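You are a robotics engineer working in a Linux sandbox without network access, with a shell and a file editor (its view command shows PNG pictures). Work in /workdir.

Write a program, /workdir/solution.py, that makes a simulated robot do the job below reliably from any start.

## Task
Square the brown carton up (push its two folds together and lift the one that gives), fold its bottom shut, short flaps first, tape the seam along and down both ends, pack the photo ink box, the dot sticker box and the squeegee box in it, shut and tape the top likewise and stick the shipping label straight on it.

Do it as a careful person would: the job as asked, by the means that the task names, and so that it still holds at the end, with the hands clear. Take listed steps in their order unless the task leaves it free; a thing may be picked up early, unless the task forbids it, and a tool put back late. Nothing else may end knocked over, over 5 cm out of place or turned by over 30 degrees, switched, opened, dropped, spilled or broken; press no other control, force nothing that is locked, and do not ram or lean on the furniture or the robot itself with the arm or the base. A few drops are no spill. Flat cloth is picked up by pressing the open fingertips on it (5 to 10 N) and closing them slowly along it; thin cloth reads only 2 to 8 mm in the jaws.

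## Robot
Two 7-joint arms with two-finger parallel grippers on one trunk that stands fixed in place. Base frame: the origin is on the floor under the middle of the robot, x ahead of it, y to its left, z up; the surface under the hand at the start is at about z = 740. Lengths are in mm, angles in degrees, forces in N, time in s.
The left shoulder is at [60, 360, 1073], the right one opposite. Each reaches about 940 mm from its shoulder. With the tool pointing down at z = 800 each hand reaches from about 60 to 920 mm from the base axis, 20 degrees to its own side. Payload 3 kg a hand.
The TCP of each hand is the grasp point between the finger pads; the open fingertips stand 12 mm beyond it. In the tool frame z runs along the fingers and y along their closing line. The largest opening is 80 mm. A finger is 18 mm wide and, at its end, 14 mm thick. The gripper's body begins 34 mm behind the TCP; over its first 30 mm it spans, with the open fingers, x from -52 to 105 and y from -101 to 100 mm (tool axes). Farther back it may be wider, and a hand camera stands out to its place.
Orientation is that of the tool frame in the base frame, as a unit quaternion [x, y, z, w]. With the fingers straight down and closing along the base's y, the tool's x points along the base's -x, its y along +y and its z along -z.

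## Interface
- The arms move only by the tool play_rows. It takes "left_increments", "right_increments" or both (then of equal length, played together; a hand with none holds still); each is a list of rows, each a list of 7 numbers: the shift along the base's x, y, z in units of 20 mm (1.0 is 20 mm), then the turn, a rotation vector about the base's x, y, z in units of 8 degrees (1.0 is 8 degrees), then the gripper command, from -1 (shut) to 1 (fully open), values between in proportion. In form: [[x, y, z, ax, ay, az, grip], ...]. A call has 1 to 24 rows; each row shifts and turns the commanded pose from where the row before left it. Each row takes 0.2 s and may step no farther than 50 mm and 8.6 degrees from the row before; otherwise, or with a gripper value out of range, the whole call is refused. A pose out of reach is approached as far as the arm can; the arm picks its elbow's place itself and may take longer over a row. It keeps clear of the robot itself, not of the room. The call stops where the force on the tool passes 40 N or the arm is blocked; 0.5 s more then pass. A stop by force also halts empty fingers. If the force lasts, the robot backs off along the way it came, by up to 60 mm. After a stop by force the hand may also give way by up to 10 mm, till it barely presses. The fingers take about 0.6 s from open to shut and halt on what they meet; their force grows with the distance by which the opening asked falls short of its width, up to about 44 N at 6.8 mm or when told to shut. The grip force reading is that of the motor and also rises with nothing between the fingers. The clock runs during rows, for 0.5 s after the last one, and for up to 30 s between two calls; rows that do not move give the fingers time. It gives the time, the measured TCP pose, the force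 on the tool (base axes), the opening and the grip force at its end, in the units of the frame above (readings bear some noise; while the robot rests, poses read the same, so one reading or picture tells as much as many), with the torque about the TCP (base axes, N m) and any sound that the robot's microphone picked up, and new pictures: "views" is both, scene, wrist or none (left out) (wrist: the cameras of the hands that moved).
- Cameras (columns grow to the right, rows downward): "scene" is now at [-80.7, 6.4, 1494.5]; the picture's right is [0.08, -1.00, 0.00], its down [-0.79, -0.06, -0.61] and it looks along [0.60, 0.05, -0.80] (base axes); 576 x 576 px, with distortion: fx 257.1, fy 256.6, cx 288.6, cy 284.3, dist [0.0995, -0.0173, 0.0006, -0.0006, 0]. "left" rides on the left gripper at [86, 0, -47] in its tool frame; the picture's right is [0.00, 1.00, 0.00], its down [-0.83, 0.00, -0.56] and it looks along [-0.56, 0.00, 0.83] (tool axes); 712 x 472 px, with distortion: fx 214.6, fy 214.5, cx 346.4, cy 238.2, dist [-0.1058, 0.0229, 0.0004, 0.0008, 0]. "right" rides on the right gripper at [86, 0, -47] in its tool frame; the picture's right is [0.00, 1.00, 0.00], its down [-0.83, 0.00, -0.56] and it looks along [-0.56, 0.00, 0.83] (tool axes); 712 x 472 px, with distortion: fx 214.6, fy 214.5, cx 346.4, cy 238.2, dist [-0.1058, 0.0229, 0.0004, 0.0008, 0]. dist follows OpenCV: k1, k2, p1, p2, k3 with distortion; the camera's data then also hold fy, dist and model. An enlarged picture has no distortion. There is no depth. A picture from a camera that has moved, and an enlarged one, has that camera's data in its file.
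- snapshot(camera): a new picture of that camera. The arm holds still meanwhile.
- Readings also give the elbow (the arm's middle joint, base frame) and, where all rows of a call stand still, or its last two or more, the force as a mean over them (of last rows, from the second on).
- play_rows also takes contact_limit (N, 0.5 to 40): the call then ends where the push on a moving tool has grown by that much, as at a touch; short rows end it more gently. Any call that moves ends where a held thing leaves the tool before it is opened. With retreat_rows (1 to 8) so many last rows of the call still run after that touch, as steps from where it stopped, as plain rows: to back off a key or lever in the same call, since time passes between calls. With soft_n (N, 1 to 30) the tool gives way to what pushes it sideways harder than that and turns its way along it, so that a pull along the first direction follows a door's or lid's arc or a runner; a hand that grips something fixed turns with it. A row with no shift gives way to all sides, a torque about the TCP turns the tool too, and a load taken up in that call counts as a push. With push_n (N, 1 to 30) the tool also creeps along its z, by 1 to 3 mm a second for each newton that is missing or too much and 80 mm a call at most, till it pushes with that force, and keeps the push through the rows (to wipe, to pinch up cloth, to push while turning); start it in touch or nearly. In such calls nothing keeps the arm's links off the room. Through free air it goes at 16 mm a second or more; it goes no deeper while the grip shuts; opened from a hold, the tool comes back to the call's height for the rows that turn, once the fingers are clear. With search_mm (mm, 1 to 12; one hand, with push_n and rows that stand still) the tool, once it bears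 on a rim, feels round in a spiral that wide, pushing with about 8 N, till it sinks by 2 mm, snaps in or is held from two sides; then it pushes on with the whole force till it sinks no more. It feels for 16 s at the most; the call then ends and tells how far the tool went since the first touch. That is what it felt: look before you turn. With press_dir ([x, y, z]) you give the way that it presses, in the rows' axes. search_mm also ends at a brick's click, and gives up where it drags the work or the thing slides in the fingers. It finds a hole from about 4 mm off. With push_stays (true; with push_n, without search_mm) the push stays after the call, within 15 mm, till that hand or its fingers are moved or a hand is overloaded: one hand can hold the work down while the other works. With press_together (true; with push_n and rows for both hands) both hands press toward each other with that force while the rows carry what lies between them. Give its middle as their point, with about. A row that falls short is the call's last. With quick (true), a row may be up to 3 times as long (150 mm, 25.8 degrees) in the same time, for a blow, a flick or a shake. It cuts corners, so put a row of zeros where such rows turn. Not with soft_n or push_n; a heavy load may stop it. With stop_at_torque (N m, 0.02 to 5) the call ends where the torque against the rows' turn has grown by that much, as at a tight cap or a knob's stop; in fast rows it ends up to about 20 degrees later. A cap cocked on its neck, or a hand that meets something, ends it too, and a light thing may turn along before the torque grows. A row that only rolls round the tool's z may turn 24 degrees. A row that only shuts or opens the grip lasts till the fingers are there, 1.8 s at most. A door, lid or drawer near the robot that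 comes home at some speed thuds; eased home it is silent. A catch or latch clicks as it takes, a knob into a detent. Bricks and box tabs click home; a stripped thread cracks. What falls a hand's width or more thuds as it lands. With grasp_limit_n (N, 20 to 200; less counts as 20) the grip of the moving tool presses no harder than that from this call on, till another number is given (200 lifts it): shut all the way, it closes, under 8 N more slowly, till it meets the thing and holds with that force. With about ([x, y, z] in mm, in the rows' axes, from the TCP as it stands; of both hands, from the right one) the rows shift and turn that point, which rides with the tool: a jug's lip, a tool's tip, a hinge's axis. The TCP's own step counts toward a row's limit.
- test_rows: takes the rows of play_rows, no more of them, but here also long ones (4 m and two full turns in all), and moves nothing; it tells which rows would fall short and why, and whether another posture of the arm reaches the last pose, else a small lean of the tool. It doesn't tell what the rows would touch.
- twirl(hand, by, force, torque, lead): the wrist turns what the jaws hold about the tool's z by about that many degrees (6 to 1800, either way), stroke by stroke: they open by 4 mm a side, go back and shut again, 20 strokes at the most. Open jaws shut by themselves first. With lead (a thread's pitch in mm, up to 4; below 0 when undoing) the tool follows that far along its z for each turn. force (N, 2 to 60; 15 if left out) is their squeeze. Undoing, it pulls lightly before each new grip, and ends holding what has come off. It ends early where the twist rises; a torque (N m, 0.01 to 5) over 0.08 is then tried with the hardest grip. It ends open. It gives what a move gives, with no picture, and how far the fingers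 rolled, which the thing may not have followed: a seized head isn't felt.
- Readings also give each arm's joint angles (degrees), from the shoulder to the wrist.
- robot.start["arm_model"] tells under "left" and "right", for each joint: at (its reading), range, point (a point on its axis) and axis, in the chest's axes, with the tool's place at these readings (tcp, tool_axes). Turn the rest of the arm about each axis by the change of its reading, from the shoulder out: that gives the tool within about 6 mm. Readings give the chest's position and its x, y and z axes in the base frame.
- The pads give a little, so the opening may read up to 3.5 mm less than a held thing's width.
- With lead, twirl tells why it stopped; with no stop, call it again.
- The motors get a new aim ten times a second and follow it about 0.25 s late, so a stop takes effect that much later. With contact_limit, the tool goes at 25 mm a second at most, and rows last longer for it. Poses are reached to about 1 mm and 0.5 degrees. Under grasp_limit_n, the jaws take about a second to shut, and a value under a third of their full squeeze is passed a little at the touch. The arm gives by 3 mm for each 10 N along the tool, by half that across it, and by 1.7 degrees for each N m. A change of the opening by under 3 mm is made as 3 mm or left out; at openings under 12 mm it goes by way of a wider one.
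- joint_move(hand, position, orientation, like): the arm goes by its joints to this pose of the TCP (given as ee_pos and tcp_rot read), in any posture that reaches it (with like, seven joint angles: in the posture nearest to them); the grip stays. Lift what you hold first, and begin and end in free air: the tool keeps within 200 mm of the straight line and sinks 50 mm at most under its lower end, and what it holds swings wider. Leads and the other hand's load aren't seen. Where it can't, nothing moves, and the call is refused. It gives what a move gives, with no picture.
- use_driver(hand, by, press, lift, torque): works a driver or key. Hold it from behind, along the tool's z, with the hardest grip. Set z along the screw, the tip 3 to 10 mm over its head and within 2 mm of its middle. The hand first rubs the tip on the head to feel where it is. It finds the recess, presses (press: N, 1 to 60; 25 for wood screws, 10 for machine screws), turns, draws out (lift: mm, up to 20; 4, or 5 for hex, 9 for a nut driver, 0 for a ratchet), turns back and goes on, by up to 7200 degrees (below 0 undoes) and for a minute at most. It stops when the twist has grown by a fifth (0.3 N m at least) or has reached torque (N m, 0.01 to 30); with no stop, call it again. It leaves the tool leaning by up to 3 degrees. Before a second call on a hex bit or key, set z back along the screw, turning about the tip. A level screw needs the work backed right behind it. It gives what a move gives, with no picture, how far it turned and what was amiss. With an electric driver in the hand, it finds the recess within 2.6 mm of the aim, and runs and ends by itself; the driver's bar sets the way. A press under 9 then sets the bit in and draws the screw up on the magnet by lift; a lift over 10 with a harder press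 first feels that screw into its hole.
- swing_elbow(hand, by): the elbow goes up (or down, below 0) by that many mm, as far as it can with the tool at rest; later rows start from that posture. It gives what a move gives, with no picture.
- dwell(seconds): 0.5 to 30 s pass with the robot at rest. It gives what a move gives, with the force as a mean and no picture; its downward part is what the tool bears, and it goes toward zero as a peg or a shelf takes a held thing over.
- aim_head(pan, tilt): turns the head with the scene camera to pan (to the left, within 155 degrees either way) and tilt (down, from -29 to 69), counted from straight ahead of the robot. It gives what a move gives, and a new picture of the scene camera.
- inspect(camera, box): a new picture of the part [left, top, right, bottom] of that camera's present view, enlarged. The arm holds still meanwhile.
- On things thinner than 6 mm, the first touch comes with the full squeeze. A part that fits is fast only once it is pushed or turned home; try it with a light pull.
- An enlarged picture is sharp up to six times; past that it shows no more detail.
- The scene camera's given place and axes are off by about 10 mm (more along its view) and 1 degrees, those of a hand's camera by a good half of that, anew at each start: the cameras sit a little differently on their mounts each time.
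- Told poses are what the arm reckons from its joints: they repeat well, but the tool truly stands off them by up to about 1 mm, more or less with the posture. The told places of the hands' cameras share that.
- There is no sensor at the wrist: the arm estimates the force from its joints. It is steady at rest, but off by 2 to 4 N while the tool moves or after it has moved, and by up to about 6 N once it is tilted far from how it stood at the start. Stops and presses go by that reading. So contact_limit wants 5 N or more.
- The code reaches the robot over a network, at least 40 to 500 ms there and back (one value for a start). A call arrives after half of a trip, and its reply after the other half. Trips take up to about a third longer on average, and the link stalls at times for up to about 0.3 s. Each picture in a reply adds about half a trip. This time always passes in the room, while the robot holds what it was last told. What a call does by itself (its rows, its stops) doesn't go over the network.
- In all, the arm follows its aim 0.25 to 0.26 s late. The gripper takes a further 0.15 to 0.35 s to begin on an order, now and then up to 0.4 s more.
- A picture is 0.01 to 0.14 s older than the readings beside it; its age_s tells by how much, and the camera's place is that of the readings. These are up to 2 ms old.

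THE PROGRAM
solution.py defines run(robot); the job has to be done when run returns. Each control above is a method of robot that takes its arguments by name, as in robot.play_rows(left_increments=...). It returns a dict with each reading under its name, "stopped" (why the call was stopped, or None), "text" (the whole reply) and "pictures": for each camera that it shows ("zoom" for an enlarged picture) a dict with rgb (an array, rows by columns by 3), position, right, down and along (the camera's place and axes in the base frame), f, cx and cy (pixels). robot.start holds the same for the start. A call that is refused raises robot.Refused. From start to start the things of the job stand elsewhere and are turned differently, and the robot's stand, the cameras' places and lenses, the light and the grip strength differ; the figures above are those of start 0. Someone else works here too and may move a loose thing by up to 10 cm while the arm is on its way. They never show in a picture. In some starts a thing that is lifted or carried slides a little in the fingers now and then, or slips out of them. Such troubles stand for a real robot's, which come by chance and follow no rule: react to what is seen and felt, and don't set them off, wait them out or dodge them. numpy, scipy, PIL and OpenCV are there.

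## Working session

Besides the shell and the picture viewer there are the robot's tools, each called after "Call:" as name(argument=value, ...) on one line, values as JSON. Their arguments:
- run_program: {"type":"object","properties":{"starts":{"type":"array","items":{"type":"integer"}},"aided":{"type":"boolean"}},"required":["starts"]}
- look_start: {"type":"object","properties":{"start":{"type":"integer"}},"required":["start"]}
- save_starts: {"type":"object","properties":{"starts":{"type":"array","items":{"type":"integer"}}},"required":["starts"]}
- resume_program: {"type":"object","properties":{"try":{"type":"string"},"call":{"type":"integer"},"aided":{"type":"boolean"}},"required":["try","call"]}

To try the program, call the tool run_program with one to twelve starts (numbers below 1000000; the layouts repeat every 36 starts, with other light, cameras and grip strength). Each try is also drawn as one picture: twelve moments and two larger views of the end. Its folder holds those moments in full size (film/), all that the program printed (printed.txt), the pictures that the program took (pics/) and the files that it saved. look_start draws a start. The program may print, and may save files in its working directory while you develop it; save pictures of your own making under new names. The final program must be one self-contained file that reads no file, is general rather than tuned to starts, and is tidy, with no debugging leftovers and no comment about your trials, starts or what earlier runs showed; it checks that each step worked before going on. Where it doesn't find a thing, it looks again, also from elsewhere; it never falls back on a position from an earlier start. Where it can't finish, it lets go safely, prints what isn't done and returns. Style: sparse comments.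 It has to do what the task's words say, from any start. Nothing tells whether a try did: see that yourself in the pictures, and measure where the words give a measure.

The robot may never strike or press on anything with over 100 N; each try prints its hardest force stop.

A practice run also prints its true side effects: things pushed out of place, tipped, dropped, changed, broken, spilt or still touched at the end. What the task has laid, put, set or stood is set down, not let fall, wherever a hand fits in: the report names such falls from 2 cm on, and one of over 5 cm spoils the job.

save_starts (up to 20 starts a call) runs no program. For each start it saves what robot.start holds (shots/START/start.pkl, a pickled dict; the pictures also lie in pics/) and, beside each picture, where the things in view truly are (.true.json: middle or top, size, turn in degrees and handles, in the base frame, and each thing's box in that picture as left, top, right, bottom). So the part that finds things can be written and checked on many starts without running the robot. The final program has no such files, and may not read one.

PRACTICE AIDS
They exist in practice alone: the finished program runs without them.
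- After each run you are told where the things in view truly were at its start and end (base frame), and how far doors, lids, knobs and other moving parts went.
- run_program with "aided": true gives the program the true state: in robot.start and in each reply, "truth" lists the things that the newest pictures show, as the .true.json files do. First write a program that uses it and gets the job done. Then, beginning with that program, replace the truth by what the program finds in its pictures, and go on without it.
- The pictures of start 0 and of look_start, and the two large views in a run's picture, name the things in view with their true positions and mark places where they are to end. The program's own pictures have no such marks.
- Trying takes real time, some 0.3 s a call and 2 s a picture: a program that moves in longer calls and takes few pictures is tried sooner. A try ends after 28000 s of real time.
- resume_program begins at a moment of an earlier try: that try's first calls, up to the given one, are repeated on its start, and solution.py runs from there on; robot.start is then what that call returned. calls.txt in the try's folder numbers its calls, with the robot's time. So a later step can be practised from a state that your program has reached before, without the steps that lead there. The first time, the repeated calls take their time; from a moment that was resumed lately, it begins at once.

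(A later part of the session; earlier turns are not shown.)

Call:
run_program(starts=[416,417,418,419,420,421,422,423,424,425,426,427])

```text
start 416: the program ran to its end; ended at 1022 s after 577 calls; force stops 0; side effects: none; picture: runs/092_start416/film.png
truly, at the start (base frame, mm): brown carton middle [622.0, -246.0, 742.0], turned -43.0 degrees; photo ink box middle [447.0, -147.0, 761.0], turned 131.0 degrees; brown carton inside top [592.0, -278.0, 818.0], turned -43.0 degrees; dot sticker box middle [570.0, -47.0, 759.0], turned 140.0 degrees; squeegee box middle [825.0, -72.0, 752.0], turned -166.0 degrees; shipping label middle [620.0, 45.0, 815.0], turned -39.0 degrees; brown carton left bottom flap middle [542.0, -287.0, 748.0], turned to 0.0 degrees (shut 90.0, open 0.0); brown carton front bottom flap middle [561.0, -310.0, 742.0], turned to 0.0 degrees (shut 90.0, open 0.0); brown carton left wall middle [600.0, -225.0, 748.0], turned to 2.0 degrees (shut 90.0, open 0.0); brown carton back bottom flap middle [670.0, -413.0, 751.0], turned to 0.0 degrees (shut 90.0, open 0.0); label feeder middle [637.0, 65.0, 777.0], turned -39.0 degrees; brown carton back wall middle [731.0, -349.0, 751.0], turned to 178.0 degrees (shut 90.0, open 0.0); brown carton left top flap middle [659.0, -163.0, 748.0], turned to 0.0 degrees (shut 90.0, open 0.0); brown carton front top flap middle [683.0, -181.0, 742.0], turned to 0.0 degrees (shut 90.0, open 0.0); brown carton back top flap middle [792.0, -284.0, 751.0], turned to 0.0 degrees (shut 90.0, open 0.0)
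truly, at the end (base frame, mm): brown carton middle [699.0, -204.0, 792.0], turned -61.0 degrees; shipping label middle [602.0, -262.0, 845.0], turned -151.0 degrees; door lever middle [715.0, 519.0, 1021.0], turned to -0.0 degrees (shut 0.0, open 40.0); brown carton back top flap middle [601.0, -266.0, 843.0], turned to 90.2 degrees (shut 90.0, open 0.0); brown carton right top flap middle [665.0, -305.0, 839.0], turned to 89.9 degrees (shut 90.0, open 0.0); brown carton back wall middle [568.0, -284.0, 792.0], turned to 92.6 degrees (shut 90.0, open 0.0); door middle [511.0, 723.0, 999.0], turned to 0.0 degrees (shut 0.0, open 100.0); brown carton right wall middle [685.0, -338.0, 792.0], turned to 87.4 degrees (shut 90.0, open 0.0); brown carton front top flap middle [665.0, -223.0, 843.0], turned to 90.2 degrees (shut 90.0, open 0.0); brown carton left top flap middle [601.0, -183.0, 839.0], turned to 89.9 degrees (shut 90.0, open 0.0)
truly, parts that move: brown carton left bottom flap turns from 90 (shut) to 0 (open) degrees: 0 at the start, -3.7 to 124.6 on the way, 89.7 at the end; brown carton front bottom flap turns from 90 (shut) to 0 (open) degrees: 0 at the start, -2.2 to 90.3 on the way, 90 at the end; brown carton left wall turns from 90 (shut) to 0 (open) degrees: 2 at the start, 2 to 134.2 on the way, 87.4 at the end; brown carton back bottom flap turns from 90 (shut) to 0 (open) degrees: 0 at the start, -1.8 to 90.3 on the way, 90 at the end; brown carton back wall turns from 90 (shut) to 0 (open) degrees: 178 at the start, 45.8 to 178 on the way, 92.6 at the end; brown carton left top flap turns from 90 (shut) to 0 (open) degrees: 0 at the start, -120.9 to 127.2 on the way, 89.9 at the end; brown carton front top flap turns from 90 (shut) to 0 (open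) degrees: 0 at the start, -121.8 to 90.3 on the way, 90.2 at the end; brown carton back top flap turns from 90 (shut) to 0 (open) degrees: 0 at the start, -116.9 to 90.3 on the way, 90.2 at the end
The carton is packed, taped and labelled.

start 417: the program ran to its end; ended at 910 s after 581 calls; force stops 0; side effects: none; picture: runs/092_start417/film.png
truly, at the start (base frame, mm): brown carton middle [612.0, -200.0, 742.0], turned -19.0 degrees; photo ink box middle [406.0, -89.0, 761.0], turned -36.0 degrees; brown carton inside top [597.0, -242.0, 818.0], turned -19.0 degrees; dot sticker box middle [471.0, -14.0, 759.0], turned -93.0 degrees; squeegee box middle [762.0, 15.0, 752.0], turned -37.0 degrees; shipping label middle [567.0, 53.0, 815.0], turned -53.0 degrees; brown carton left bottom flap middle [556.0, -270.0, 748.0], turned to 0.0 degrees (shut 90.0, open 0.0); brown carton front bottom flap middle [583.0, -284.0, 742.0], turned to 0.0 degrees (shut 90.0, open 0.0); label feeder middle [587.0, 69.0, 777.0], turned -53.0 degrees; brown carton left wall middle [584.0, -190.0, 748.0], turned to 2.0 degrees (shut 90.0, open 0.0); brown carton back bottom flap middle [724.0, -334.0, 751.0], turned to 0.0 degrees (shut 90.0, open 0.0); brown carton left top flap middle [612.0, -110.0, 748.0], turned to 0.0 degrees (shut 90.0, open 0.0); brown carton back wall middle [754.0, -250.0, 751.0], turned to 178.0 degrees (shut 90.0, open 0.0); brown carton front top flap middle [642.0, -116.0, 742.0], turned to 0.0 degrees (shut 90.0, open 0.0); brown carton back top flap middle [783.0, -166.0, 751.0], turned to 0.0 degrees (shut 90.0, open 0.0)
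truly, at the end (base frame, mm): brown carton middle [658.0, -177.0, 792.0], turned -63.0 degrees; shipping label middle [562.0, -234.0, 845.0], turned -154.0 degrees; door lever middle [679.0, 554.0, 1021.0], turned to -0.0 degrees (shut 0.0, open 40.0); brown carton right top flap middle [621.0, -277.0, 839.0], turned to 89.9 degrees (shut 90.0, open 0.0); brown carton back top flap middle [558.0, -235.0, 843.0], turned to 90.2 degrees (shut 90.0, open 0.0); brown carton right wall middle [639.0, -310.0, 792.0], turned to 87.4 degrees (shut 90.0, open 0.0); brown carton back wall middle [524.0, -252.0, 792.0], turned to 92.6 degrees (shut 90.0, open 0.0); door middle [475.0, 758.0, 999.0], turned to 0.0 degrees (shut 0.0, open 100.0); brown carton front top flap middle [624.0, -194.0, 843.0], turned to 90.2 degrees (shut 90.0, open 0.0); brown carton left top flap middle [562.0, -152.0, 839.0], turned to 89.9 degrees (shut 90.0, open 0.0)
truly, parts that move: brown carton left bottom flap turns from 90 (shut) to 0 (open) degrees: 0 at the start, -3.3 to 121.8 on the way, 89.7 at the end; brown carton front bottom flap turns from 90 (shut) to 0 (open) degrees: 0 at the start, -2.2 to 90.3 on the way, 90 at the end; brown carton left wall turns from 90 (shut) to 0 (open) degrees: 2 at the start, 2 to 132.6 on the way, 87.4 at the end; brown carton back bottom flap turns from 90 (shut) to 0 (open) degrees: 0 at the start, -1.9 to 90.3 on the way, 90 at the end; brown carton left top flap turns from 90 (shut) to 0 (open) degrees: 0 at the start, -120.8 to 126.7 on the way, 89.9 at the end; brown carton back wall turns from 90 (shut) to 0 (open) degrees: 178 at the start, 47.4 to 178 on the way, 92.6 at the end; brown carton front top flap turns from 90 (shut) to 0 (open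) degrees: 0 at the start, -121.9 to 90.3 on the way, 90.2 at the end; brown carton back top flap turns from 90 (shut) to 0 (open) degrees: 0 at the start, -117.4 to 90.3 on the way, 90.2 at the end
Trying to square the carton up: it found no way there; nothing moved
The carton is packed, taped and labelled.

start 418: the program ran to its end; ended at 794 s after 509 calls; force stops 0; side effects: none; picture: runs/092_start418/film.png
truly, at the start (base frame, mm): brown carton middle [577.0, -193.0, 742.0], turned -13.0 degrees; photo ink box middle [391.0, -97.0, 761.0], turned 136.0 degrees; brown carton inside top [567.0, -237.0, 818.0], turned -13.0 degrees; dot sticker box middle [446.0, -31.0, 759.0], turned -55.0 degrees; squeegee box middle [671.0, 3.0, 752.0], turned -31.0 degrees; shipping label middle [515.0, 55.0, 815.0], turned -49.0 degrees; label feeder middle [534.0, 72.0, 777.0], turned -49.0 degrees; brown carton left bottom flap middle [528.0, -269.0, 748.0], turned to 0.0 degrees (shut 90.0, open 0.0); brown carton left top flap middle [567.0, -104.0, 748.0], turned to 0.0 degrees (shut 90.0, open 0.0); brown carton front bottom flap middle [556.0, -280.0, 742.0], turned to 0.0 degrees (shut 90.0, open 0.0); brown carton left wall middle [548.0, -186.0, 748.0], turned to 2.0 degrees (shut 90.0, open 0.0); brown carton front top flap middle [598.0, -107.0, 742.0], turned to 0.0 degrees (shut 90.0, open 0.0); brown carton back bottom flap middle [702.0, -315.0, 751.0], turned to 0.0 degrees (shut 90.0, open 0.0); brown carton back wall middle [723.0, -228.0, 751.0], turned to 178.0 degrees (shut 90.0, open 0.0); brown carton back top flap middle [743.0, -142.0, 751.0], turned to 0.0 degrees (shut 90.0, open 0.0)
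truly, at the end (base frame, mm): brown carton middle [617.0, -205.0, 792.0], turned -68.0 degrees; shipping label middle [515.0, -250.0, 845.0], turned -158.0 degrees; door lever middle [609.0, 554.0, 1021.0], turned to -0.0 degrees (shut 0.0, open 40.0); brown carton right top flap middle [571.0, -301.0, 839.0], turned to 89.9 degrees (shut 90.0, open 0.0); brown carton right wall middle [587.0, -335.0, 792.0], turned to 87.4 degrees (shut 90.0, open 0.0); brown carton back top flap middle [512.0, -254.0, 843.0], turned to 90.2 degrees (shut 90.0, open 0.0); brown carton back wall middle [477.0, -268.0, 792.0], turned to 92.6 degrees (shut 90.0, open 0.0); brown carton front top flap middle [582.0, -219.0, 843.0], turned to 90.2 degrees (shut 90.0, open 0.0); door middle [404.0, 758.0, 999.0], turned to 0.0 degrees (shut 0.0, open 100.0); brown carton left top flap middle [523.0, -172.0, 839.0], turned to 89.9 degrees (shut 90.0, open 0.0)
truly, parts that move: brown carton left bottom flap turns from 90 (shut) to 0 (open) degrees: 0 at the start, -3.1 to 120.4 on the way, 89.7 at the end; brown carton left top flap turns from 90 (shut) to 0 (open) degrees: 0 at the start, -122.7 to 126.9 on the way, 89.9 at the end; brown carton front bottom flap turns from 90 (shut) to 0 (open) degrees: 0 at the start, -2.9 to 90.3 on the way, 90 at the end; brown carton left wall turns from 90 (shut) to 0 (open) degrees: 2 at the start, 2 to 133.4 on the way, 87.4 at the end; brown carton front top flap turns from 90 (shut) to 0 (open) degrees: 0 at the start, -121.3 to 90.3 on the way, 90.2 at the end; brown carton back bottom flap turns from 90 (shut) to 0 (open) degrees: 0 at the start, -1.8 to 90.3 on the way, 90 at the end; brown carton back wall turns from 90 (shut) to 0 (open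) degrees: 178 at the start, 46.6 to 178 on the way, 92.6 at the end; brown carton back top flap turns from 90 (shut) to 0 (open) degrees: 0 at the start, -116 to 90.3 on the way, 90.2 at the end
The carton is packed, taped and labelled.

start 419: the program ran to its end; ended at 769 s after 540 calls; force stops 0; side effects: none; picture: runs/092_start419/film.png
truly, at the start (base frame, mm): brown carton middle [656.0, -191.0, 742.0], turned -48.0 degrees; photo ink box middle [433.0, -88.0, 761.0], turned -64.0 degrees; brown carton inside top [623.0, -221.0, 818.0], turned -48.0 degrees; dot sticker box middle [549.0, -51.0, 759.0], turned -82.0 degrees; squeegee box middle [851.0, -87.0, 752.0], turned -89.0 degrees; shipping label middle [635.0, 64.0, 815.0], turned -78.0 degrees; brown carton left bottom flap middle [573.0, -226.0, 748.0], turned to 0.0 degrees (shut 90.0, open 0.0); brown carton front bottom flap middle [590.0, -251.0, 742.0], turned to 0.0 degrees (shut 90.0, open 0.0); label feeder middle [661.0, 70.0, 777.0], turned -78.0 degrees; brown carton back bottom flap middle [690.0, -362.0, 751.0], turned to 0.0 degrees (shut 90.0, open 0.0); brown carton left wall middle [636.0, -169.0, 748.0], turned to 2.0 degrees (shut 90.0, open 0.0); brown carton back wall middle [757.0, -303.0, 751.0], turned to 178.0 degrees (shut 90.0, open 0.0); brown carton left top flap middle [699.0, -112.0, 748.0], turned to 0.0 degrees (shut 90.0, open 0.0); brown carton front top flap middle [722.0, -132.0, 742.0], turned to 0.0 degrees (shut 90.0, open 0.0); brown carton back top flap middle [823.0, -243.0, 751.0], turned to 0.0 degrees (shut 90.0, open 0.0)
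truly, at the end (base frame, mm): brown carton middle [674.0, -157.0, 792.0], turned -61.0 degrees; shipping label middle [578.0, -216.0, 845.0], turned -150.0 degrees; door lever middle [679.0, 554.0, 1021.0], turned to -0.0 degrees (shut 0.0, open 40.0); brown carton right top flap middle [641.0, -258.0, 839.0], turned to 89.9 degrees (shut 90.0, open 0.0); brown carton back top flap middle [577.0, -219.0, 843.0], turned to 90.2 degrees (shut 90.0, open 0.0); brown carton back wall middle [543.0, -238.0, 792.0], turned to 92.6 degrees (shut 90.0, open 0.0); brown carton right wall middle [661.0, -291.0, 792.0], turned to 87.4 degrees (shut 90.0, open 0.0); door middle [475.0, 758.0, 999.0], turned to 0.0 degrees (shut 0.0, open 100.0); brown carton front top flap middle [641.0, -176.0, 843.0], turned to 90.2 degrees (shut 90.0, open 0.0)
truly, parts that move: brown carton left bottom flap turns from 90 (shut) to 0 (open) degrees: 0 at the start, -3 to 122.5 on the way, 89.7 at the end; brown carton front bottom flap turns from 90 (shut) to 0 (open) degrees: 0 at the start, -2 to 90.3 on the way, 90 at the end; brown carton back bottom flap turns from 90 (shut) to 0 (open) degrees: 0 at the start, -1.8 to 90.3 on the way, 90 at the end; brown carton left wall turns from 90 (shut) to 0 (open) degrees: 2 at the start, 2 to 133.4 on the way, 87.4 at the end; brown carton back wall turns from 90 (shut) to 0 (open) degrees: 178 at the start, 46.6 to 178 on the way, 92.6 at the end; brown carton left top flap turns from 90 (shut) to 0 (open) degrees: 0 at the start, -120.7 to 127.7 on the way, 89.9 at the end; brown carton front top flap turns from 90 (shut) to 0 (open) degrees: 0 at the start, -122.7 to 90.3 on the way, 90.2 at the end; brown carton back top flap turns from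 90 (shut) to 0 (open) degrees: 0 at the start, -116.4 to 90.3 on the way, 90.2 at the end
Trying to square the carton up: the squeegee box has moved
The carton is packed, taped and labelled.

start 420: the program ran to its end; ended at 117 s after 65 calls; force stops 0; side effects: none; picture: runs/092_start420/film.png
truly, at the start (base frame, mm): brown carton middle [627.0, -188.0, 742.0], turned -21.0 degrees; photo ink box middle [432.0, -26.0, 761.0], turned 31.0 degrees; brown carton inside top [610.0, -230.0, 818.0], turned -21.0 degrees; dot sticker box middle [569.0, 20.0, 759.0], turned 69.0 degrees; squeegee box middle [808.0, -34.0, 752.0], turned 112.0 degrees; shipping label middle [715.0, 92.0, 815.0], turned -43.0 degrees; brown carton left bottom flap middle [568.0, -256.0, 748.0], turned to 0.0 degrees (shut 90.0, open 0.0); brown carton front bottom flap middle [594.0, -271.0, 742.0], turned to 0.0 degrees (shut 90.0, open 0.0); brown carton left wall middle [599.0, -177.0, 748.0], turned to 2.0 degrees (shut 90.0, open 0.0); label feeder middle [732.0, 111.0, 777.0], turned -43.0 degrees; brown carton left top flap middle [630.0, -98.0, 748.0], turned to 0.0 degrees (shut 90.0, open 0.0); brown carton front top flap middle [659.0, -105.0, 742.0], turned to 0.0 degrees (shut 90.0, open 0.0); brown carton back bottom flap middle [734.0, -325.0, 751.0], turned to 0.0 degrees (shut 90.0, open 0.0); brown carton back wall middle [766.0, -243.0, 751.0], turned to 178.0 degrees (shut 90.0, open 0.0)
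truly, at the end (base frame, mm): brown carton middle [627.0, -188.0, 742.0], turned -21.0 degrees; photo ink box middle [432.0, -26.0, 761.0], turned 31.0 degrees; brown carton inside top [610.0, -230.0, 818.0], turned -21.0 degrees; dot sticker box middle [569.0, 20.0, 759.0], turned 69.0 degrees; squeegee box middle [808.0, -34.0, 752.0], turned 112.0 degrees; shipping label middle [715.0, 92.0, 815.0], turned -43.0 degrees; door lever middle [715.0, 589.0, 1021.0], turned to -0.0 degrees (shut 0.0, open 40.0); brown carton left bottom flap middle [568.0, -256.0, 748.0], turned to 0.0 degrees (shut 90.0, open 0.0); brown carton front bottom flap middle [594.0, -271.0, 742.0], turned to 0.0 degrees (shut 90.0, open 0.0); door middle [511.0, 793.0, 999.0], turned to 0.0 degrees (shut 0.0, open 100.0); brown carton back bottom flap middle [734.0, -325.0, 751.0], turned to 0.0 degrees (shut 90.0, open 0.0)
truly, parts that move: brown carton left bottom flap turns from 90 (shut) to 0 (open) degrees: 0 at the start, 0 to 0 on the way, 0 at the end; brown carton front bottom flap turns from 90 (shut) to 0 (open) degrees: 0 at the start, 0 to 0 on the way, 0 at the end; brown carton left wall turns from 90 (shut) to 0 (open) degrees: 2 at the start, 2 to 2 on the way, 2 at the end; brown carton left top flap turns from 90 (shut) to 0 (open) degrees: 0 at the start, 0 to 0 on the way, 0 at the end; brown carton front top flap turns from 90 (shut) to 0 (open) degrees: 0 at the start, 0 to 0 on the way, 0 at the end; brown carton back bottom flap turns from 90 (shut) to 0 (open) degrees: 0 at the start, 0 to 0 on the way, 0 at the end; brown carton back wall turns from 90 (shut) to 0 (open) degrees: 178 at the start, 178 to 178 on the way, 178 at the end; door lever turns from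 0 (shut) to 40 (open) degrees: -0 at the start, -0 to -0 on the way, -0 at the end
Trying to square the carton up: it found no way there; nothing moved
Trying to square the carton up: row 17 (row 17: the arm would meet the other arm; short by 7.0 mm and 0.0 degrees)
Trying to square the carton up: row 17 (row 17: the arm would meet the other arm; short by 6.0 mm and 0.0 degrees)
Trying to square the carton up: row 17 (row 17: the arm would meet the other arm; short by 7.0 mm and 0.0 degrees)
Trying to square the carton up: row 17 (row 17: the arm would meet the other arm; short by 4.0 mm and 0.0 degrees)
Not done: square the carton up; shut and tape the bottom; turn the carton over; pack the photo ink box; pack the dot sticker box; pack the squeegee box; shut and tape the top; stick the label on; put the tape gun back

start 421: the program ran to its end; ended at 1191 s after 684 calls; force stops 0; side effects: none; picture: runs/092_start421/film.png
truly, at the start (base frame, mm): brown carton middle [601.0, -195.0, 742.0], turned -21.0 degrees; photo ink box middle [435.0, -88.0, 761.0], turned -175.0 degrees; brown carton inside top [585.0, -237.0, 818.0], turned -21.0 degrees; dot sticker box middle [497.0, -7.0, 759.0], turned -141.0 degrees; squeegee box middle [783.0, -46.0, 752.0], turned 122.0 degrees; shipping label middle [605.0, 106.0, 815.0], turned -57.0 degrees; door middle [475.0, 758.0, 999.0], turned to 0.0 degrees (shut 0.0, open 100.0); door lever middle [679.0, 554.0, 1021.0], turned to -0.0 degrees (shut 0.0, open 40.0); brown carton left bottom flap middle [542.0, -264.0, 748.0], turned to 0.0 degrees (shut 90.0, open 0.0); brown carton front bottom flap middle [569.0, -278.0, 742.0], turned to 0.0 degrees (shut 90.0, open 0.0); brown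 carton left wall middle [572.0, -185.0, 748.0], turned to 2.0 degrees (shut 90.0, open 0.0); brown carton left top flap middle [603.0, -105.0, 748.0], turned to 0.0 degrees (shut 90.0, open 0.0); brown carton back bottom flap middle [709.0, -332.0, 751.0], turned to 0.0 degrees (shut 90.0, open 0.0); brown carton front top flap middle [632.0, -112.0, 742.0], turned to 0.0 degrees (shut 90.0, open 0.0); brown carton back wall middle [741.0, -249.0, 751.0], turned to 178.0 degrees (shut 90.0, open 0.0)
truly, at the end (base frame, mm): brown carton middle [679.0, -155.0, 792.0], turned -62.0 degrees; shipping label middle [583.0, -213.0, 845.0], turned -151.0 degrees; door lever middle [679.0, 554.0, 1021.0], turned to -0.0 degrees (shut 0.0, open 40.0); brown carton right top flap middle [644.0, -255.0, 839.0], turned to 89.9 degrees (shut 90.0, open 0.0); brown carton back top flap middle [581.0, -215.0, 843.0], turned to 90.2 degrees (shut 90.0, open 0.0); brown carton back wall middle [547.0, -233.0, 792.0], turned to 92.6 degrees (shut 90.0, open 0.0); brown carton right wall middle [663.0, -288.0, 792.0], turned to 87.4 degrees (shut 90.0, open 0.0); door middle [475.0, 758.0, 999.0], turned to 0.0 degrees (shut 0.0, open 100.0); brown carton front top flap middle [645.0, -173.0, 843.0], turned to 90.2 degrees (shut 90.0, open 0.0)
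truly, parts that move: door turns from 0 (shut) to 100 (open) degrees: 0 at the start, 0 to 0 on the way, 0 at the end; door lever turns from 0 (shut) to 40 (open) degrees: -0 at the start, -0 to -0 on the way, -0 at the end; brown carton left bottom flap turns from 90 (shut) to 0 (open) degrees: 0 at the start, -3.2 to 122.9 on the way, 89.7 at the end; brown carton front bottom flap turns from 90 (shut) to 0 (open) degrees: 0 at the start, -3 to 90.3 on the way, 90 at the end; brown carton left wall turns from 90 (shut) to 0 (open) degrees: 2 at the start, 2 to 133.4 on the way, 87.4 at the end; brown carton left top flap turns from 90 (shut) to 0 (open) degrees: 0 at the start, -120.5 to 126.2 on the way, 89.9 at the end; brown carton back bottom flap turns from 90 (shut) to 0 (open) degrees: 0 at the start, -1.8 to 90.3 on the way, 90 at the end; brown carton front top flap turns from 90 (shut) to 0 (open) degrees: 0 at the start, -125 to 90.3 on the way, 90.2 at the end
Trying to shut and tape the bottom: stopped in row 3 (right hand): the held thing left the tool; the commanded pose is now the measured one
Trying to shut and tape the bottom: the handle is not in the fingers
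Trying to pack the photo ink box: stopped in row 6 (right hand): the held thing left the tool; the commanded pose is now the measured one
The carton is packed, taped and labelled.

start 422: the program ran to its end; ended at 802 s after 556 calls; force stops 0; side effects: none; picture: runs/092_start422/film.png
truly, at the start (base frame, mm): brown carton middle [575.0, -238.0, 742.0], turned -39.0 degrees; photo ink box middle [389.0, -152.0, 761.0], turned -53.0 degrees; brown carton inside top [547.0, -273.0, 818.0], turned -39.0 degrees; dot sticker box middle [455.0, -40.0, 759.0], turned -112.0 degrees; squeegee box middle [726.0, -73.0, 752.0], turned -102.0 degrees; shipping label middle [613.0, 28.0, 815.0], turned -15.0 degrees; brown carton left bottom flap middle [499.0, -285.0, 748.0], turned to 0.0 degrees (shut 90.0, open 0.0); brown carton front bottom flap middle [520.0, -307.0, 742.0], turned to 0.0 degrees (shut 90.0, open 0.0); brown carton left wall middle [552.0, -219.0, 748.0], turned to 2.0 degrees (shut 90.0, open 0.0); label feeder middle [619.0, 53.0, 777.0], turned -15.0 degrees; brown carton back bottom flap middle [636.0, -401.0, 751.0], turned to 0.0 degrees (shut 90.0, open 0.0); brown carton left top flap middle [605.0, -153.0, 748.0], turned to 0.0 degrees (shut 90.0, open 0.0); brown carton front top flap middle [631.0, -169.0, 742.0], turned to 0.0 degrees (shut 90.0, open 0.0); brown carton back wall middle [692.0, -332.0, 751.0], turned to 178.0 degrees (shut 90.0, open 0.0); brown carton back top flap middle [748.0, -263.0, 751.0], turned to 0.0 degrees (shut 90.0, open 0.0)
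truly, at the end (base frame, mm): brown carton middle [706.0, -265.0, 792.0], turned -66.0 degrees; shipping label middle [605.0, -319.0, 845.0], turned -156.0 degrees; door lever middle [644.0, 519.0, 1021.0], turned to -0.0 degrees (shut 0.0, open 40.0); brown carton back top flap middle [603.0, -319.0, 843.0], turned to 90.2 degrees (shut 90.0, open 0.0); brown carton right top flap middle [664.0, -363.0, 839.0], turned to 89.9 degrees (shut 90.0, open 0.0); brown carton back wall middle [568.0, -334.0, 792.0], turned to 92.6 degrees (shut 90.0, open 0.0); brown carton right wall middle [681.0, -397.0, 792.0], turned to 87.4 degrees (shut 90.0, open 0.0); door middle [440.0, 723.0, 999.0], turned to 0.0 degrees (shut 0.0, open 100.0); brown carton front top flap middle [671.0, -281.0, 843.0], turned to 90.2 degrees (shut 90.0, open 0.0); brown carton left top flap middle [610.0, -236.0, 839.0], turned to 89.9 degrees (shut 90.0, open 0.0); brown carton left wall middle [593.0, -202.0, 792.0], turned to 87.4 degrees (shut 90.0, open 0.0)
truly, parts that move: brown carton left bottom flap turns from 90 (shut) to 0 (open) degrees: 0 at the start, -3.2 to 122.2 on the way, 89.7 at the end; brown carton front bottom flap turns from 90 (shut) to 0 (open) degrees: 0 at the start, -3.5 to 90.3 on the way, 90 at the end; brown carton left wall turns from 90 (shut) to 0 (open) degrees: 2 at the start, 2 to 133.4 on the way, 87.4 at the end; brown carton back bottom flap turns from 90 (shut) to 0 (open) degrees: 0 at the start, -1.8 to 90.3 on the way, 90 at the end; brown carton left top flap turns from 90 (shut) to 0 (open) degrees: 0 at the start, -122.2 to 127.1 on the way, 89.9 at the end; brown carton front top flap turns from 90 (shut) to 0 (open) degrees: 0 at the start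, -119.4 to 90.3 on the way, 90.2 at the end; brown carton back wall turns from 90 (shut) to 0 (open) degrees: 178 at the start, 46.6 to 178 on the way, 92.6 at the end; brown carton back top flap turns from 90 (shut) to 0 (open) degrees: 0 at the start, -116 to 90.3 on the way, 90.2 at the end
The carton is packed, taped and labelled.

start 423: the program ran to its end; ended at 903 s after 504 calls; force stops 0; side effects: none; picture: runs/092_start423/film.png
truly, at the start (base frame, mm): brown carton middle [603.0, -143.0, 742.0], turned -48.0 degrees; photo ink box middle [435.0, -25.0, 761.0], turned 118.0 degrees; brown carton inside top [570.0, -173.0, 818.0], turned -48.0 degrees; dot sticker box middle [511.0, 52.0, 759.0], turned -71.0 degrees; squeegee box middle [744.0, 18.0, 752.0], turned 84.0 degrees; shipping label middle [600.0, 147.0, 815.0], turned -49.0 degrees; label feeder middle [619.0, 164.0, 777.0], turned -49.0 degrees; brown carton back bottom flap middle [638.0, -314.0, 751.0], turned to 0.0 degrees (shut 90.0, open 0.0); brown carton back wall middle [704.0, -254.0, 751.0], turned to 178.0 degrees (shut 90.0, open 0.0); brown carton front bottom flap middle [537.0, -203.0, 742.0], turned to 0.0 degrees (shut 90.0, open 0.0); brown carton left bottom flap middle [520.0, -178.0, 748.0], turned to 0.0 degrees (shut 90.0, open 0.0); brown carton back top flap middle [769.0, -194.0, 751.0], turned to 0.0 degrees (shut 90.0, open 0.0); brown carton left wall middle [582.0, -121.0, 748.0], turned to 2.0 degrees (shut 90.0, open 0.0); brown carton front top flap middle [668.0, -83.0, 742.0], turned to 0.0 degrees (shut 90.0, open 0.0); brown carton left top flap middle [645.0, -63.0, 748.0], turned to 0.0 degrees (shut 90.0, open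 0.0); light switch rocker middle [908.0, 271.0, 1193.0], turned to 7.0 degrees (shut -7.0, open 7.0)
truly, at the end (base frame, mm): brown carton middle [665.0, -142.0, 792.0], turned -62.0 degrees; shipping label middle [568.0, -201.0, 845.0], turned -152.0 degrees; door lever middle [644.0, 589.0, 1021.0], turned to -0.0 degrees (shut 0.0, open 40.0); brown carton right top flap middle [630.0, -242.0, 839.0], turned to 89.9 degrees (shut 90.0, open 0.0); brown carton back top flap middle [566.0, -202.0, 843.0], turned to 90.2 degrees (shut 90.0, open 0.0); brown carton right wall middle [649.0, -275.0, 792.0], turned to 87.4 degrees (shut 90.0, open 0.0); brown carton back wall middle [532.0, -220.0, 792.0], turned to 92.6 degrees (shut 90.0, open 0.0); door middle [440.0, 793.0, 999.0], turned to 0.0 degrees (shut 0.0, open 100.0); brown carton front top flap middle [631.0, -160.0, 843.0], turned to 90.2 degrees (shut 90.0, open 0.0)
truly, parts that move: brown carton back bottom flap turns from 90 (shut) to 0 (open) degrees: 0 at the start, -1.9 to 90.3 on the way, 90 at the end; brown carton back wall turns from 90 (shut) to 0 (open) degrees: 178 at the start, 46.7 to 178 on the way, 92.6 at the end; brown carton front bottom flap turns from 90 (shut) to 0 (open) degrees: 0 at the start, -3.2 to 90.3 on the way, 90 at the end; brown carton left bottom flap turns from 90 (shut) to 0 (open) degrees: 0 at the start, -4 to 125.4 on the way, 89.7 at the end; brown carton back top flap turns from 90 (shut) to 0 (open) degrees: 0 at the start, -118 to 90.3 on the way, 90.2 at the end; brown carton left wall turns from 90 (shut) to 0 (open) degrees: 2 at the start, 2 to 133.3 on the way, 87.4 at the end; brown carton front top flap turns from 90 (shut) to 0 (open) degrees: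 0 at the start, -119.2 to 90.3 on the way, 90.2 at the end; brown carton left top flap turns from 90 (shut) to 0 (open) degrees: 0 at the start, -120.6 to 127 on the way, 89.9 at the end
The carton is packed, taped and labelled.

start 424: the program ran to its end; ended at 793 s after 560 calls; force stops 0; side effects: none; picture: runs/092_start424/film.png
truly, at the start (base frame, mm): brown carton middle [651.0, -181.0, 742.0], turned -34.0 degrees; photo ink box middle [415.0, -105.0, 761.0], turned -53.0 degrees; brown carton inside top [626.0, -219.0, 818.0], turned -34.0 degrees; dot sticker box middle [540.0, 5.0, 759.0], turned 28.0 degrees; squeegee box middle [768.0, -9.0, 752.0], turned 27.0 degrees; shipping label middle [634.0, 65.0, 815.0], turned -28.0 degrees; brown carton front bottom flap middle [602.0, -255.0, 742.0], turned to 0.0 degrees (shut 90.0, open 0.0); brown carton left bottom flap middle [579.0, -235.0, 748.0], turned to 0.0 degrees (shut 90.0, open 0.0); brown carton back bottom flap middle [726.0, -338.0, 751.0], turned to 0.0 degrees (shut 90.0, open 0.0); label feeder middle [646.0, 88.0, 777.0], turned -28.0 degrees; brown carton left wall middle [626.0, -165.0, 748.0], turned to 2.0 degrees (shut 90.0, open 0.0); brown carton back wall middle [776.0, -265.0, 751.0], turned to 178.0 degrees (shut 90.0, open 0.0); brown carton left top flap middle [673.0, -94.0, 748.0], turned to 0.0 degrees (shut 90.0, open 0.0); brown carton front top flap middle [700.0, -108.0, 742.0], turned to 0.0 degrees (shut 90.0, open 0.0); brown carton back top flap middle [825.0, -191.0, 751.0], turned to 0.0 degrees (shut 90.0, open 0.0); red tape gun middle [945.0, -410.0, 769.0], turned 50.0 degrees
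truly, at the end (base frame, mm): brown carton middle [708.0, -197.0, 792.0], turned -61.0 degrees; shipping label middle [610.0, -257.0, 845.0], turned -151.0 degrees; door lever middle [679.0, 554.0, 1021.0], turned to -0.0 degrees (shut 0.0, open 40.0); brown carton back top flap middle [610.0, -258.0, 843.0], turned to 90.2 degrees (shut 90.0, open 0.0); brown carton right top flap middle [674.0, -298.0, 839.0], turned to 89.9 degrees (shut 90.0, open 0.0); brown carton back wall middle [576.0, -276.0, 792.0], turned to 92.6 degrees (shut 90.0, open 0.0); brown carton right wall middle [693.0, -330.0, 792.0], turned to 87.4 degrees (shut 90.0, open 0.0); door middle [475.0, 758.0, 999.0], turned to 0.0 degrees (shut 0.0, open 100.0); brown carton front top flap middle [674.0, -215.0, 843.0], turned to 90.2 degrees (shut 90.0, open 0.0); brown carton left top flap middle [611.0, -175.0, 839.0], turned to 89.9 degrees (shut 90.0, open 0.0)
truly, parts that move: brown carton front bottom flap turns from 90 (shut) to 0 (open) degrees: 0 at the start, -3.2 to 90.3 on the way, 90 at the end; brown carton left bottom flap turns from 90 (shut) to 0 (open) degrees: 0 at the start, -2.9 to 121.1 on the way, 89.7 at the end; brown carton back bottom flap turns from 90 (shut) to 0 (open) degrees: 0 at the start, -1.8 to 90.3 on the way, 90 at the end; brown carton left wall turns from 90 (shut) to 0 (open) degrees: 2 at the start, 2 to 133.3 on the way, 87.4 at the end; brown carton back wall turns from 90 (shut) to 0 (open) degrees: 178 at the start, 46.7 to 178 on the way, 92.6 at the end; brown carton left top flap turns from 90 (shut) to 0 (open) degrees: 0 at the start, -122 to 127.9 on the way, 89.9 at the end; brown carton front top flap turns from 90 (shut) to 0 (open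) degrees: 0 at the start, -121.9 to 90.3 on the way, 90.2 at the end; brown carton back top flap turns from 90 (shut) to 0 (open) degrees: 0 at the start, -116.7 to 90.3 on the way, 90.2 at the end
The carton is packed, taped and labelled.

start 425: the program ran to its end; ended at 759 s after 541 calls; force stops 0; side effects: none; picture: runs/092_start425/film.png
truly, at the start (base frame, mm): brown carton middle [642.0, -120.0, 742.0], turned -51.0 degrees; photo ink box middle [415.0, -67.0, 761.0], turned -93.0 degrees; brown carton inside top [608.0, -149.0, 818.0], turned -51.0 degrees; dot sticker box middle [514.0, -15.0, 759.0], turned -129.0 degrees; squeegee box middle [713.0, 69.0, 754.0], turned 84.0 degrees; shipping label middle [544.0, 98.0, 815.0], turned -43.0 degrees; label feeder middle [562.0, 117.0, 777.0], turned -43.0 degrees; brown carton back bottom flap middle [669.0, -293.0, 751.0], turned to 0.0 degrees (shut 90.0, open 0.0); brown carton front bottom flap middle [573.0, -177.0, 742.0], turned to 0.0 degrees (shut 90.0, open 0.0); brown carton left top flap middle [689.0, -43.0, 748.0], turned to 0.0 degrees (shut 90.0, open 0.0); brown carton left bottom flap middle [557.0, -151.0, 748.0], turned to 0.0 degrees (shut 90.0, open 0.0); brown carton front top flap middle [711.0, -64.0, 742.0], turned to -0.0 degrees (shut 90.0, open 0.0); carton leaflet middle [944.0, 82.0, 873.0], turned -45.0 degrees; light switch rocker middle [908.0, 271.0, 1193.0], turned to 7.0 degrees (shut -7.0, open 7.0); brown carton left wall middle [623.0, -97.0, 748.0], turned to 2.0 degrees (shut 90.0, open 0.0); brown carton back wall middle [737.0, -236.0, 751.0], turned to 178.0 degrees (shut 90.0, open 0.0)
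truly, at the end (base frame, mm): brown carton middle [668.0, -140.0, 792.0], turned -61.0 degrees; shipping label middle [576.0, -198.0, 845.0], turned -151.0 degrees; door lever middle [644.0, 589.0, 1021.0], turned to -0.0 degrees (shut 0.0, open 40.0); brown carton right top flap middle [634.0, -240.0, 839.0], turned to 89.9 degrees (shut 90.0, open 0.0); brown carton back top flap middle [570.0, -201.0, 843.0], turned to 90.2 degrees (shut 90.0, open 0.0); brown carton right wall middle [654.0, -273.0, 792.0], turned to 87.4 degrees (shut 90.0, open 0.0); brown carton back wall middle [537.0, -219.0, 792.0], turned to 92.6 degrees (shut 90.0, open 0.0); door middle [440.0, 793.0, 999.0], turned to 0.0 degrees (shut 0.0, open 100.0)
truly, parts that move: brown carton back bottom flap turns from 90 (shut) to 0 (open) degrees: 0 at the start, -1.8 to 90.3 on the way, 90 at the end; brown carton front bottom flap turns from 90 (shut) to 0 (open) degrees: 0 at the start, -2.4 to 90.3 on the way, 90 at the end; brown carton left top flap turns from 90 (shut) to 0 (open) degrees: 0 at the start, -122.1 to 127.8 on the way, 89.9 at the end; brown carton left bottom flap turns from 90 (shut) to 0 (open) degrees: 0 at the start, -3.3 to 122.3 on the way, 89.7 at the end; brown carton front top flap turns from 90 (shut) to 0 (open) degrees: -0 at the start, -120.9 to 90.3 on the way, 90.2 at the end; light switch rocker turns from -7 (shut) to 7 (open) degrees: 7 at the start, 7 to 7 on the way, 7 at the end; brown carton left wall turns from 90 (shut) to 0 (open) degrees: 2 at the start, 2 to 133.9 on the way, 87.4 at the end; brown carton back wall turns from 90 (shut) to 0 (open) degrees: 178 at the start, 46.1 to 178 on the way, 92.6 at the end
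Trying to square the carton up: stopped in row 8 (left hand): the held thing left the tool; the commanded pose is now the measured one
The carton is packed, taped and labelled.

start 426: the program ran to its end; ended at 976 s after 622 calls; force stops 0; side effects: none; picture: runs/092_start426/film.png
truly, at the start (base frame, mm): brown carton middle [598.0, -209.0, 742.0], turned -45.0 degrees; photo ink box middle [434.0, -140.0, 761.0], turned -49.0 degrees; brown carton inside top [566.0, -240.0, 818.0], turned -45.0 degrees; dot sticker box middle [474.0, 40.0, 759.0], turned 60.0 degrees; squeegee box middle [771.0, -83.0, 752.0], turned 123.0 degrees; shipping label middle [583.0, 46.0, 815.0], turned -45.0 degrees; brown carton back bottom flap middle [641.0, -377.0, 751.0], turned to 0.0 degrees (shut 90.0, open 0.0); label feeder middle [602.0, 64.0, 777.0], turned -45.0 degrees; brown carton front bottom flap middle [535.0, -271.0, 742.0], turned to 0.0 degrees (shut 90.0, open 0.0); brown carton left bottom flap middle [516.0, -247.0, 748.0], turned to 0.0 degrees (shut 90.0, open 0.0); brown carton back wall middle [703.0, -315.0, 751.0], turned to 178.0 degrees (shut 90.0, open 0.0); brown carton left wall middle [576.0, -187.0, 748.0], turned to 2.0 degrees (shut 90.0, open 0.0); door lever middle [644.0, 519.0, 1021.0], turned to -0.0 degrees (shut 0.0, open 40.0); brown carton back top flap middle [766.0, -252.0, 751.0], turned to 0.0 degrees (shut 90.0, open 0.0); brown carton front top flap middle [660.0, -146.0, 742.0], turned to 0.0 degrees (shut 90.0, open 0.0); brown carton left top flap middle [636.0, -127.0, 748.0], turned to 0.0 degrees (shut 90.0, open 0.0)
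truly, at the end (base frame, mm): brown carton middle [647.0, -191.0, 792.0], turned -66.0 degrees; shipping label middle [548.0, -244.0, 845.0], turned -155.0 degrees; door lever middle [644.0, 519.0, 1021.0], turned to -0.0 degrees (shut 0.0, open 40.0); brown carton right top flap middle [606.0, -289.0, 839.0], turned to 89.9 degrees (shut 90.0, open 0.0); brown carton back top flap middle [545.0, -245.0, 843.0], turned to 90.2 degrees (shut 90.0, open 0.0); brown carton right wall middle [623.0, -323.0, 792.0], turned to 87.4 degrees (shut 90.0, open 0.0); door middle [440.0, 723.0, 999.0], turned to 0.0 degrees (shut 0.0, open 100.0); brown carton back wall middle [510.0, -260.0, 792.0], turned to 92.6 degrees (shut 90.0, open 0.0); brown carton front top flap middle [613.0, -207.0, 843.0], turned to 90.2 degrees (shut 90.0, open 0.0); brown carton left top flap middle [552.0, -163.0, 839.0], turned to 89.9 degrees (shut 90.0, open 0.0)
truly, parts that move: brown carton back bottom flap turns from 90 (shut) to 0 (open) degrees: 0 at the start, -1.8 to 90.3 on the way, 90 at the end; brown carton front bottom flap turns from 90 (shut) to 0 (open) degrees: 0 at the start, -3.5 to 90.3 on the way, 90 at the end; brown carton left bottom flap turns from 90 (shut) to 0 (open) degrees: 0 at the start, -3.1 to 125.3 on the way, 89.7 at the end; brown carton back wall turns from 90 (shut) to 0 (open) degrees: 178 at the start, 47 to 178 on the way, 92.6 at the end; brown carton left wall turns from 90 (shut) to 0 (open) degrees: 2 at the start, 2 to 133 on the way, 87.4 at the end; door lever turns from 0 (shut) to 40 (open) degrees: -0 at the start, -0 to -0 on the way, -0 at the end; brown carton back top flap turns from 90 (shut) to 0 (open) degrees: 0 at the start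, -115.3 to 90.3 on the way, 90.2 at the end; brown carton front top flap turns from 90 (shut) to 0 (open) degrees: 0 at the start, -119.6 to 90.3 on the way, 90.2 at the end
Trying to square the carton up: the photo ink box is not in the fingers
Trying to pack the photo ink box: it found no way there; nothing moved
The carton is packed, taped and labelled.

start 427: the program ran to its end; ended at 981 s after 554 calls; force stops 0; side effects: none; picture: runs/092_start427/film.png
truly, at the start (base frame, mm): brown carton middle [639.0, -196.0, 742.0], turned -53.0 degrees; photo ink box middle [411.0, -91.0, 761.0], turned -116.0 degrees; brown carton inside top [603.0, -223.0, 818.0], turned -53.0 degrees; dot sticker box middle [568.0, 0.0, 759.0], turned 3.0 degrees; squeegee box middle [860.0, -94.0, 752.0], turned 19.0 degrees; shipping label middle [621.0, 95.0, 815.0], turned -52.0 degrees; brown carton left bottom flap middle [553.0, -224.0, 748.0], turned to 0.0 degrees (shut 90.0, open 0.0); brown carton front bottom flap middle [568.0, -250.0, 742.0], turned to 0.0 degrees (shut 90.0, open 0.0); brown carton back bottom flap middle [659.0, -369.0, 751.0], turned to 0.0 degrees (shut 90.0, open 0.0); label feeder middle [642.0, 111.0, 777.0], turned -52.0 degrees; brown carton left wall middle [621.0, -172.0, 748.0], turned to 2.0 degrees (shut 90.0, open 0.0); brown carton back wall middle [730.0, -315.0, 751.0], turned to 178.0 degrees (shut 90.0, open 0.0); brown carton left top flap middle [688.0, -121.0, 748.0], turned to 0.0 degrees (shut 90.0, open 0.0); brown carton front top flap middle [709.0, -142.0, 742.0], turned to 0.0 degrees (shut 90.0, open 0.0); brown carton back top flap middle [800.0, -261.0, 751.0], turned to 0.0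 degrees (shut 90.0, open 0.0)
truly, at the end (base frame, mm): brown carton middle [669.0, -155.0, 792.0], turned -58.0 degrees; shipping label middle [576.0, -221.0, 845.0], turned -148.0 degrees; door lever middle [679.0, 554.0, 1021.0], turned to -0.0 degrees (shut 0.0, open 40.0); brown carton right top flap middle [641.0, -257.0, 839.0], turned to 89.9 degrees (shut 90.0, open 0.0); brown carton back top flap middle [575.0, -222.0, 843.0], turned to 90.2 degrees (shut 90.0, open 0.0); brown carton back wall middle [542.0, -242.0, 792.0], turned to 92.6 degrees (shut 90.0, open 0.0); brown carton right wall middle [662.0, -289.0, 792.0], turned to 87.4 degrees (shut 90.0, open 0.0); door middle [475.0, 758.0, 999.0], turned to 0.0 degrees (shut 0.0, open 100.0); brown carton front top flap middle [637.0, -175.0, 843.0], turned to 90.2 degrees (shut 90.0, open 0.0); brown carton left top flap middle [570.0, -139.0, 839.0], turned to 89.9 degrees (shut 90.0, open 0.0)
truly, parts that move: brown carton left bottom flap turns from 90 (shut) to 0 (open) degrees: 0 at the start, -3.2 to 125.1 on the way, 89.7 at the end; brown carton front bottom flap turns from 90 (shut) to 0 (open) degrees: 0 at the start, -3 to 90.3 on the way, 90 at the end; brown carton back bottom flap turns from 90 (shut) to 0 (open) degrees: 0 at the start, -1.9 to 90.3 on the way, 90 at the end; brown carton left wall turns from 90 (shut) to 0 (open) degrees: 2 at the start, 2 to 133.8 on the way, 87.4 at the end; brown carton back wall turns from 90 (shut) to 0 (open) degrees: 178 at the start, 46.2 to 178 on the way, 92.6 at the end; brown carton left top flap turns from 90 (shut) to 0 (open) degrees: 0 at the start, -122.4 to 129.3 on the way, 89.9 at the end; brown carton front top flap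 turns from 90 (shut) to 0 (open) degrees: 0 at the start, -120.1 to 90.3 on the way, 90.2 at the end; brown carton back top flap turns from 90 (shut) to 0 (open) degrees: 0 at the start, -116.5 to 90.3 on the way, 90.2 at the end
The carton is packed, taped and labelled.
```

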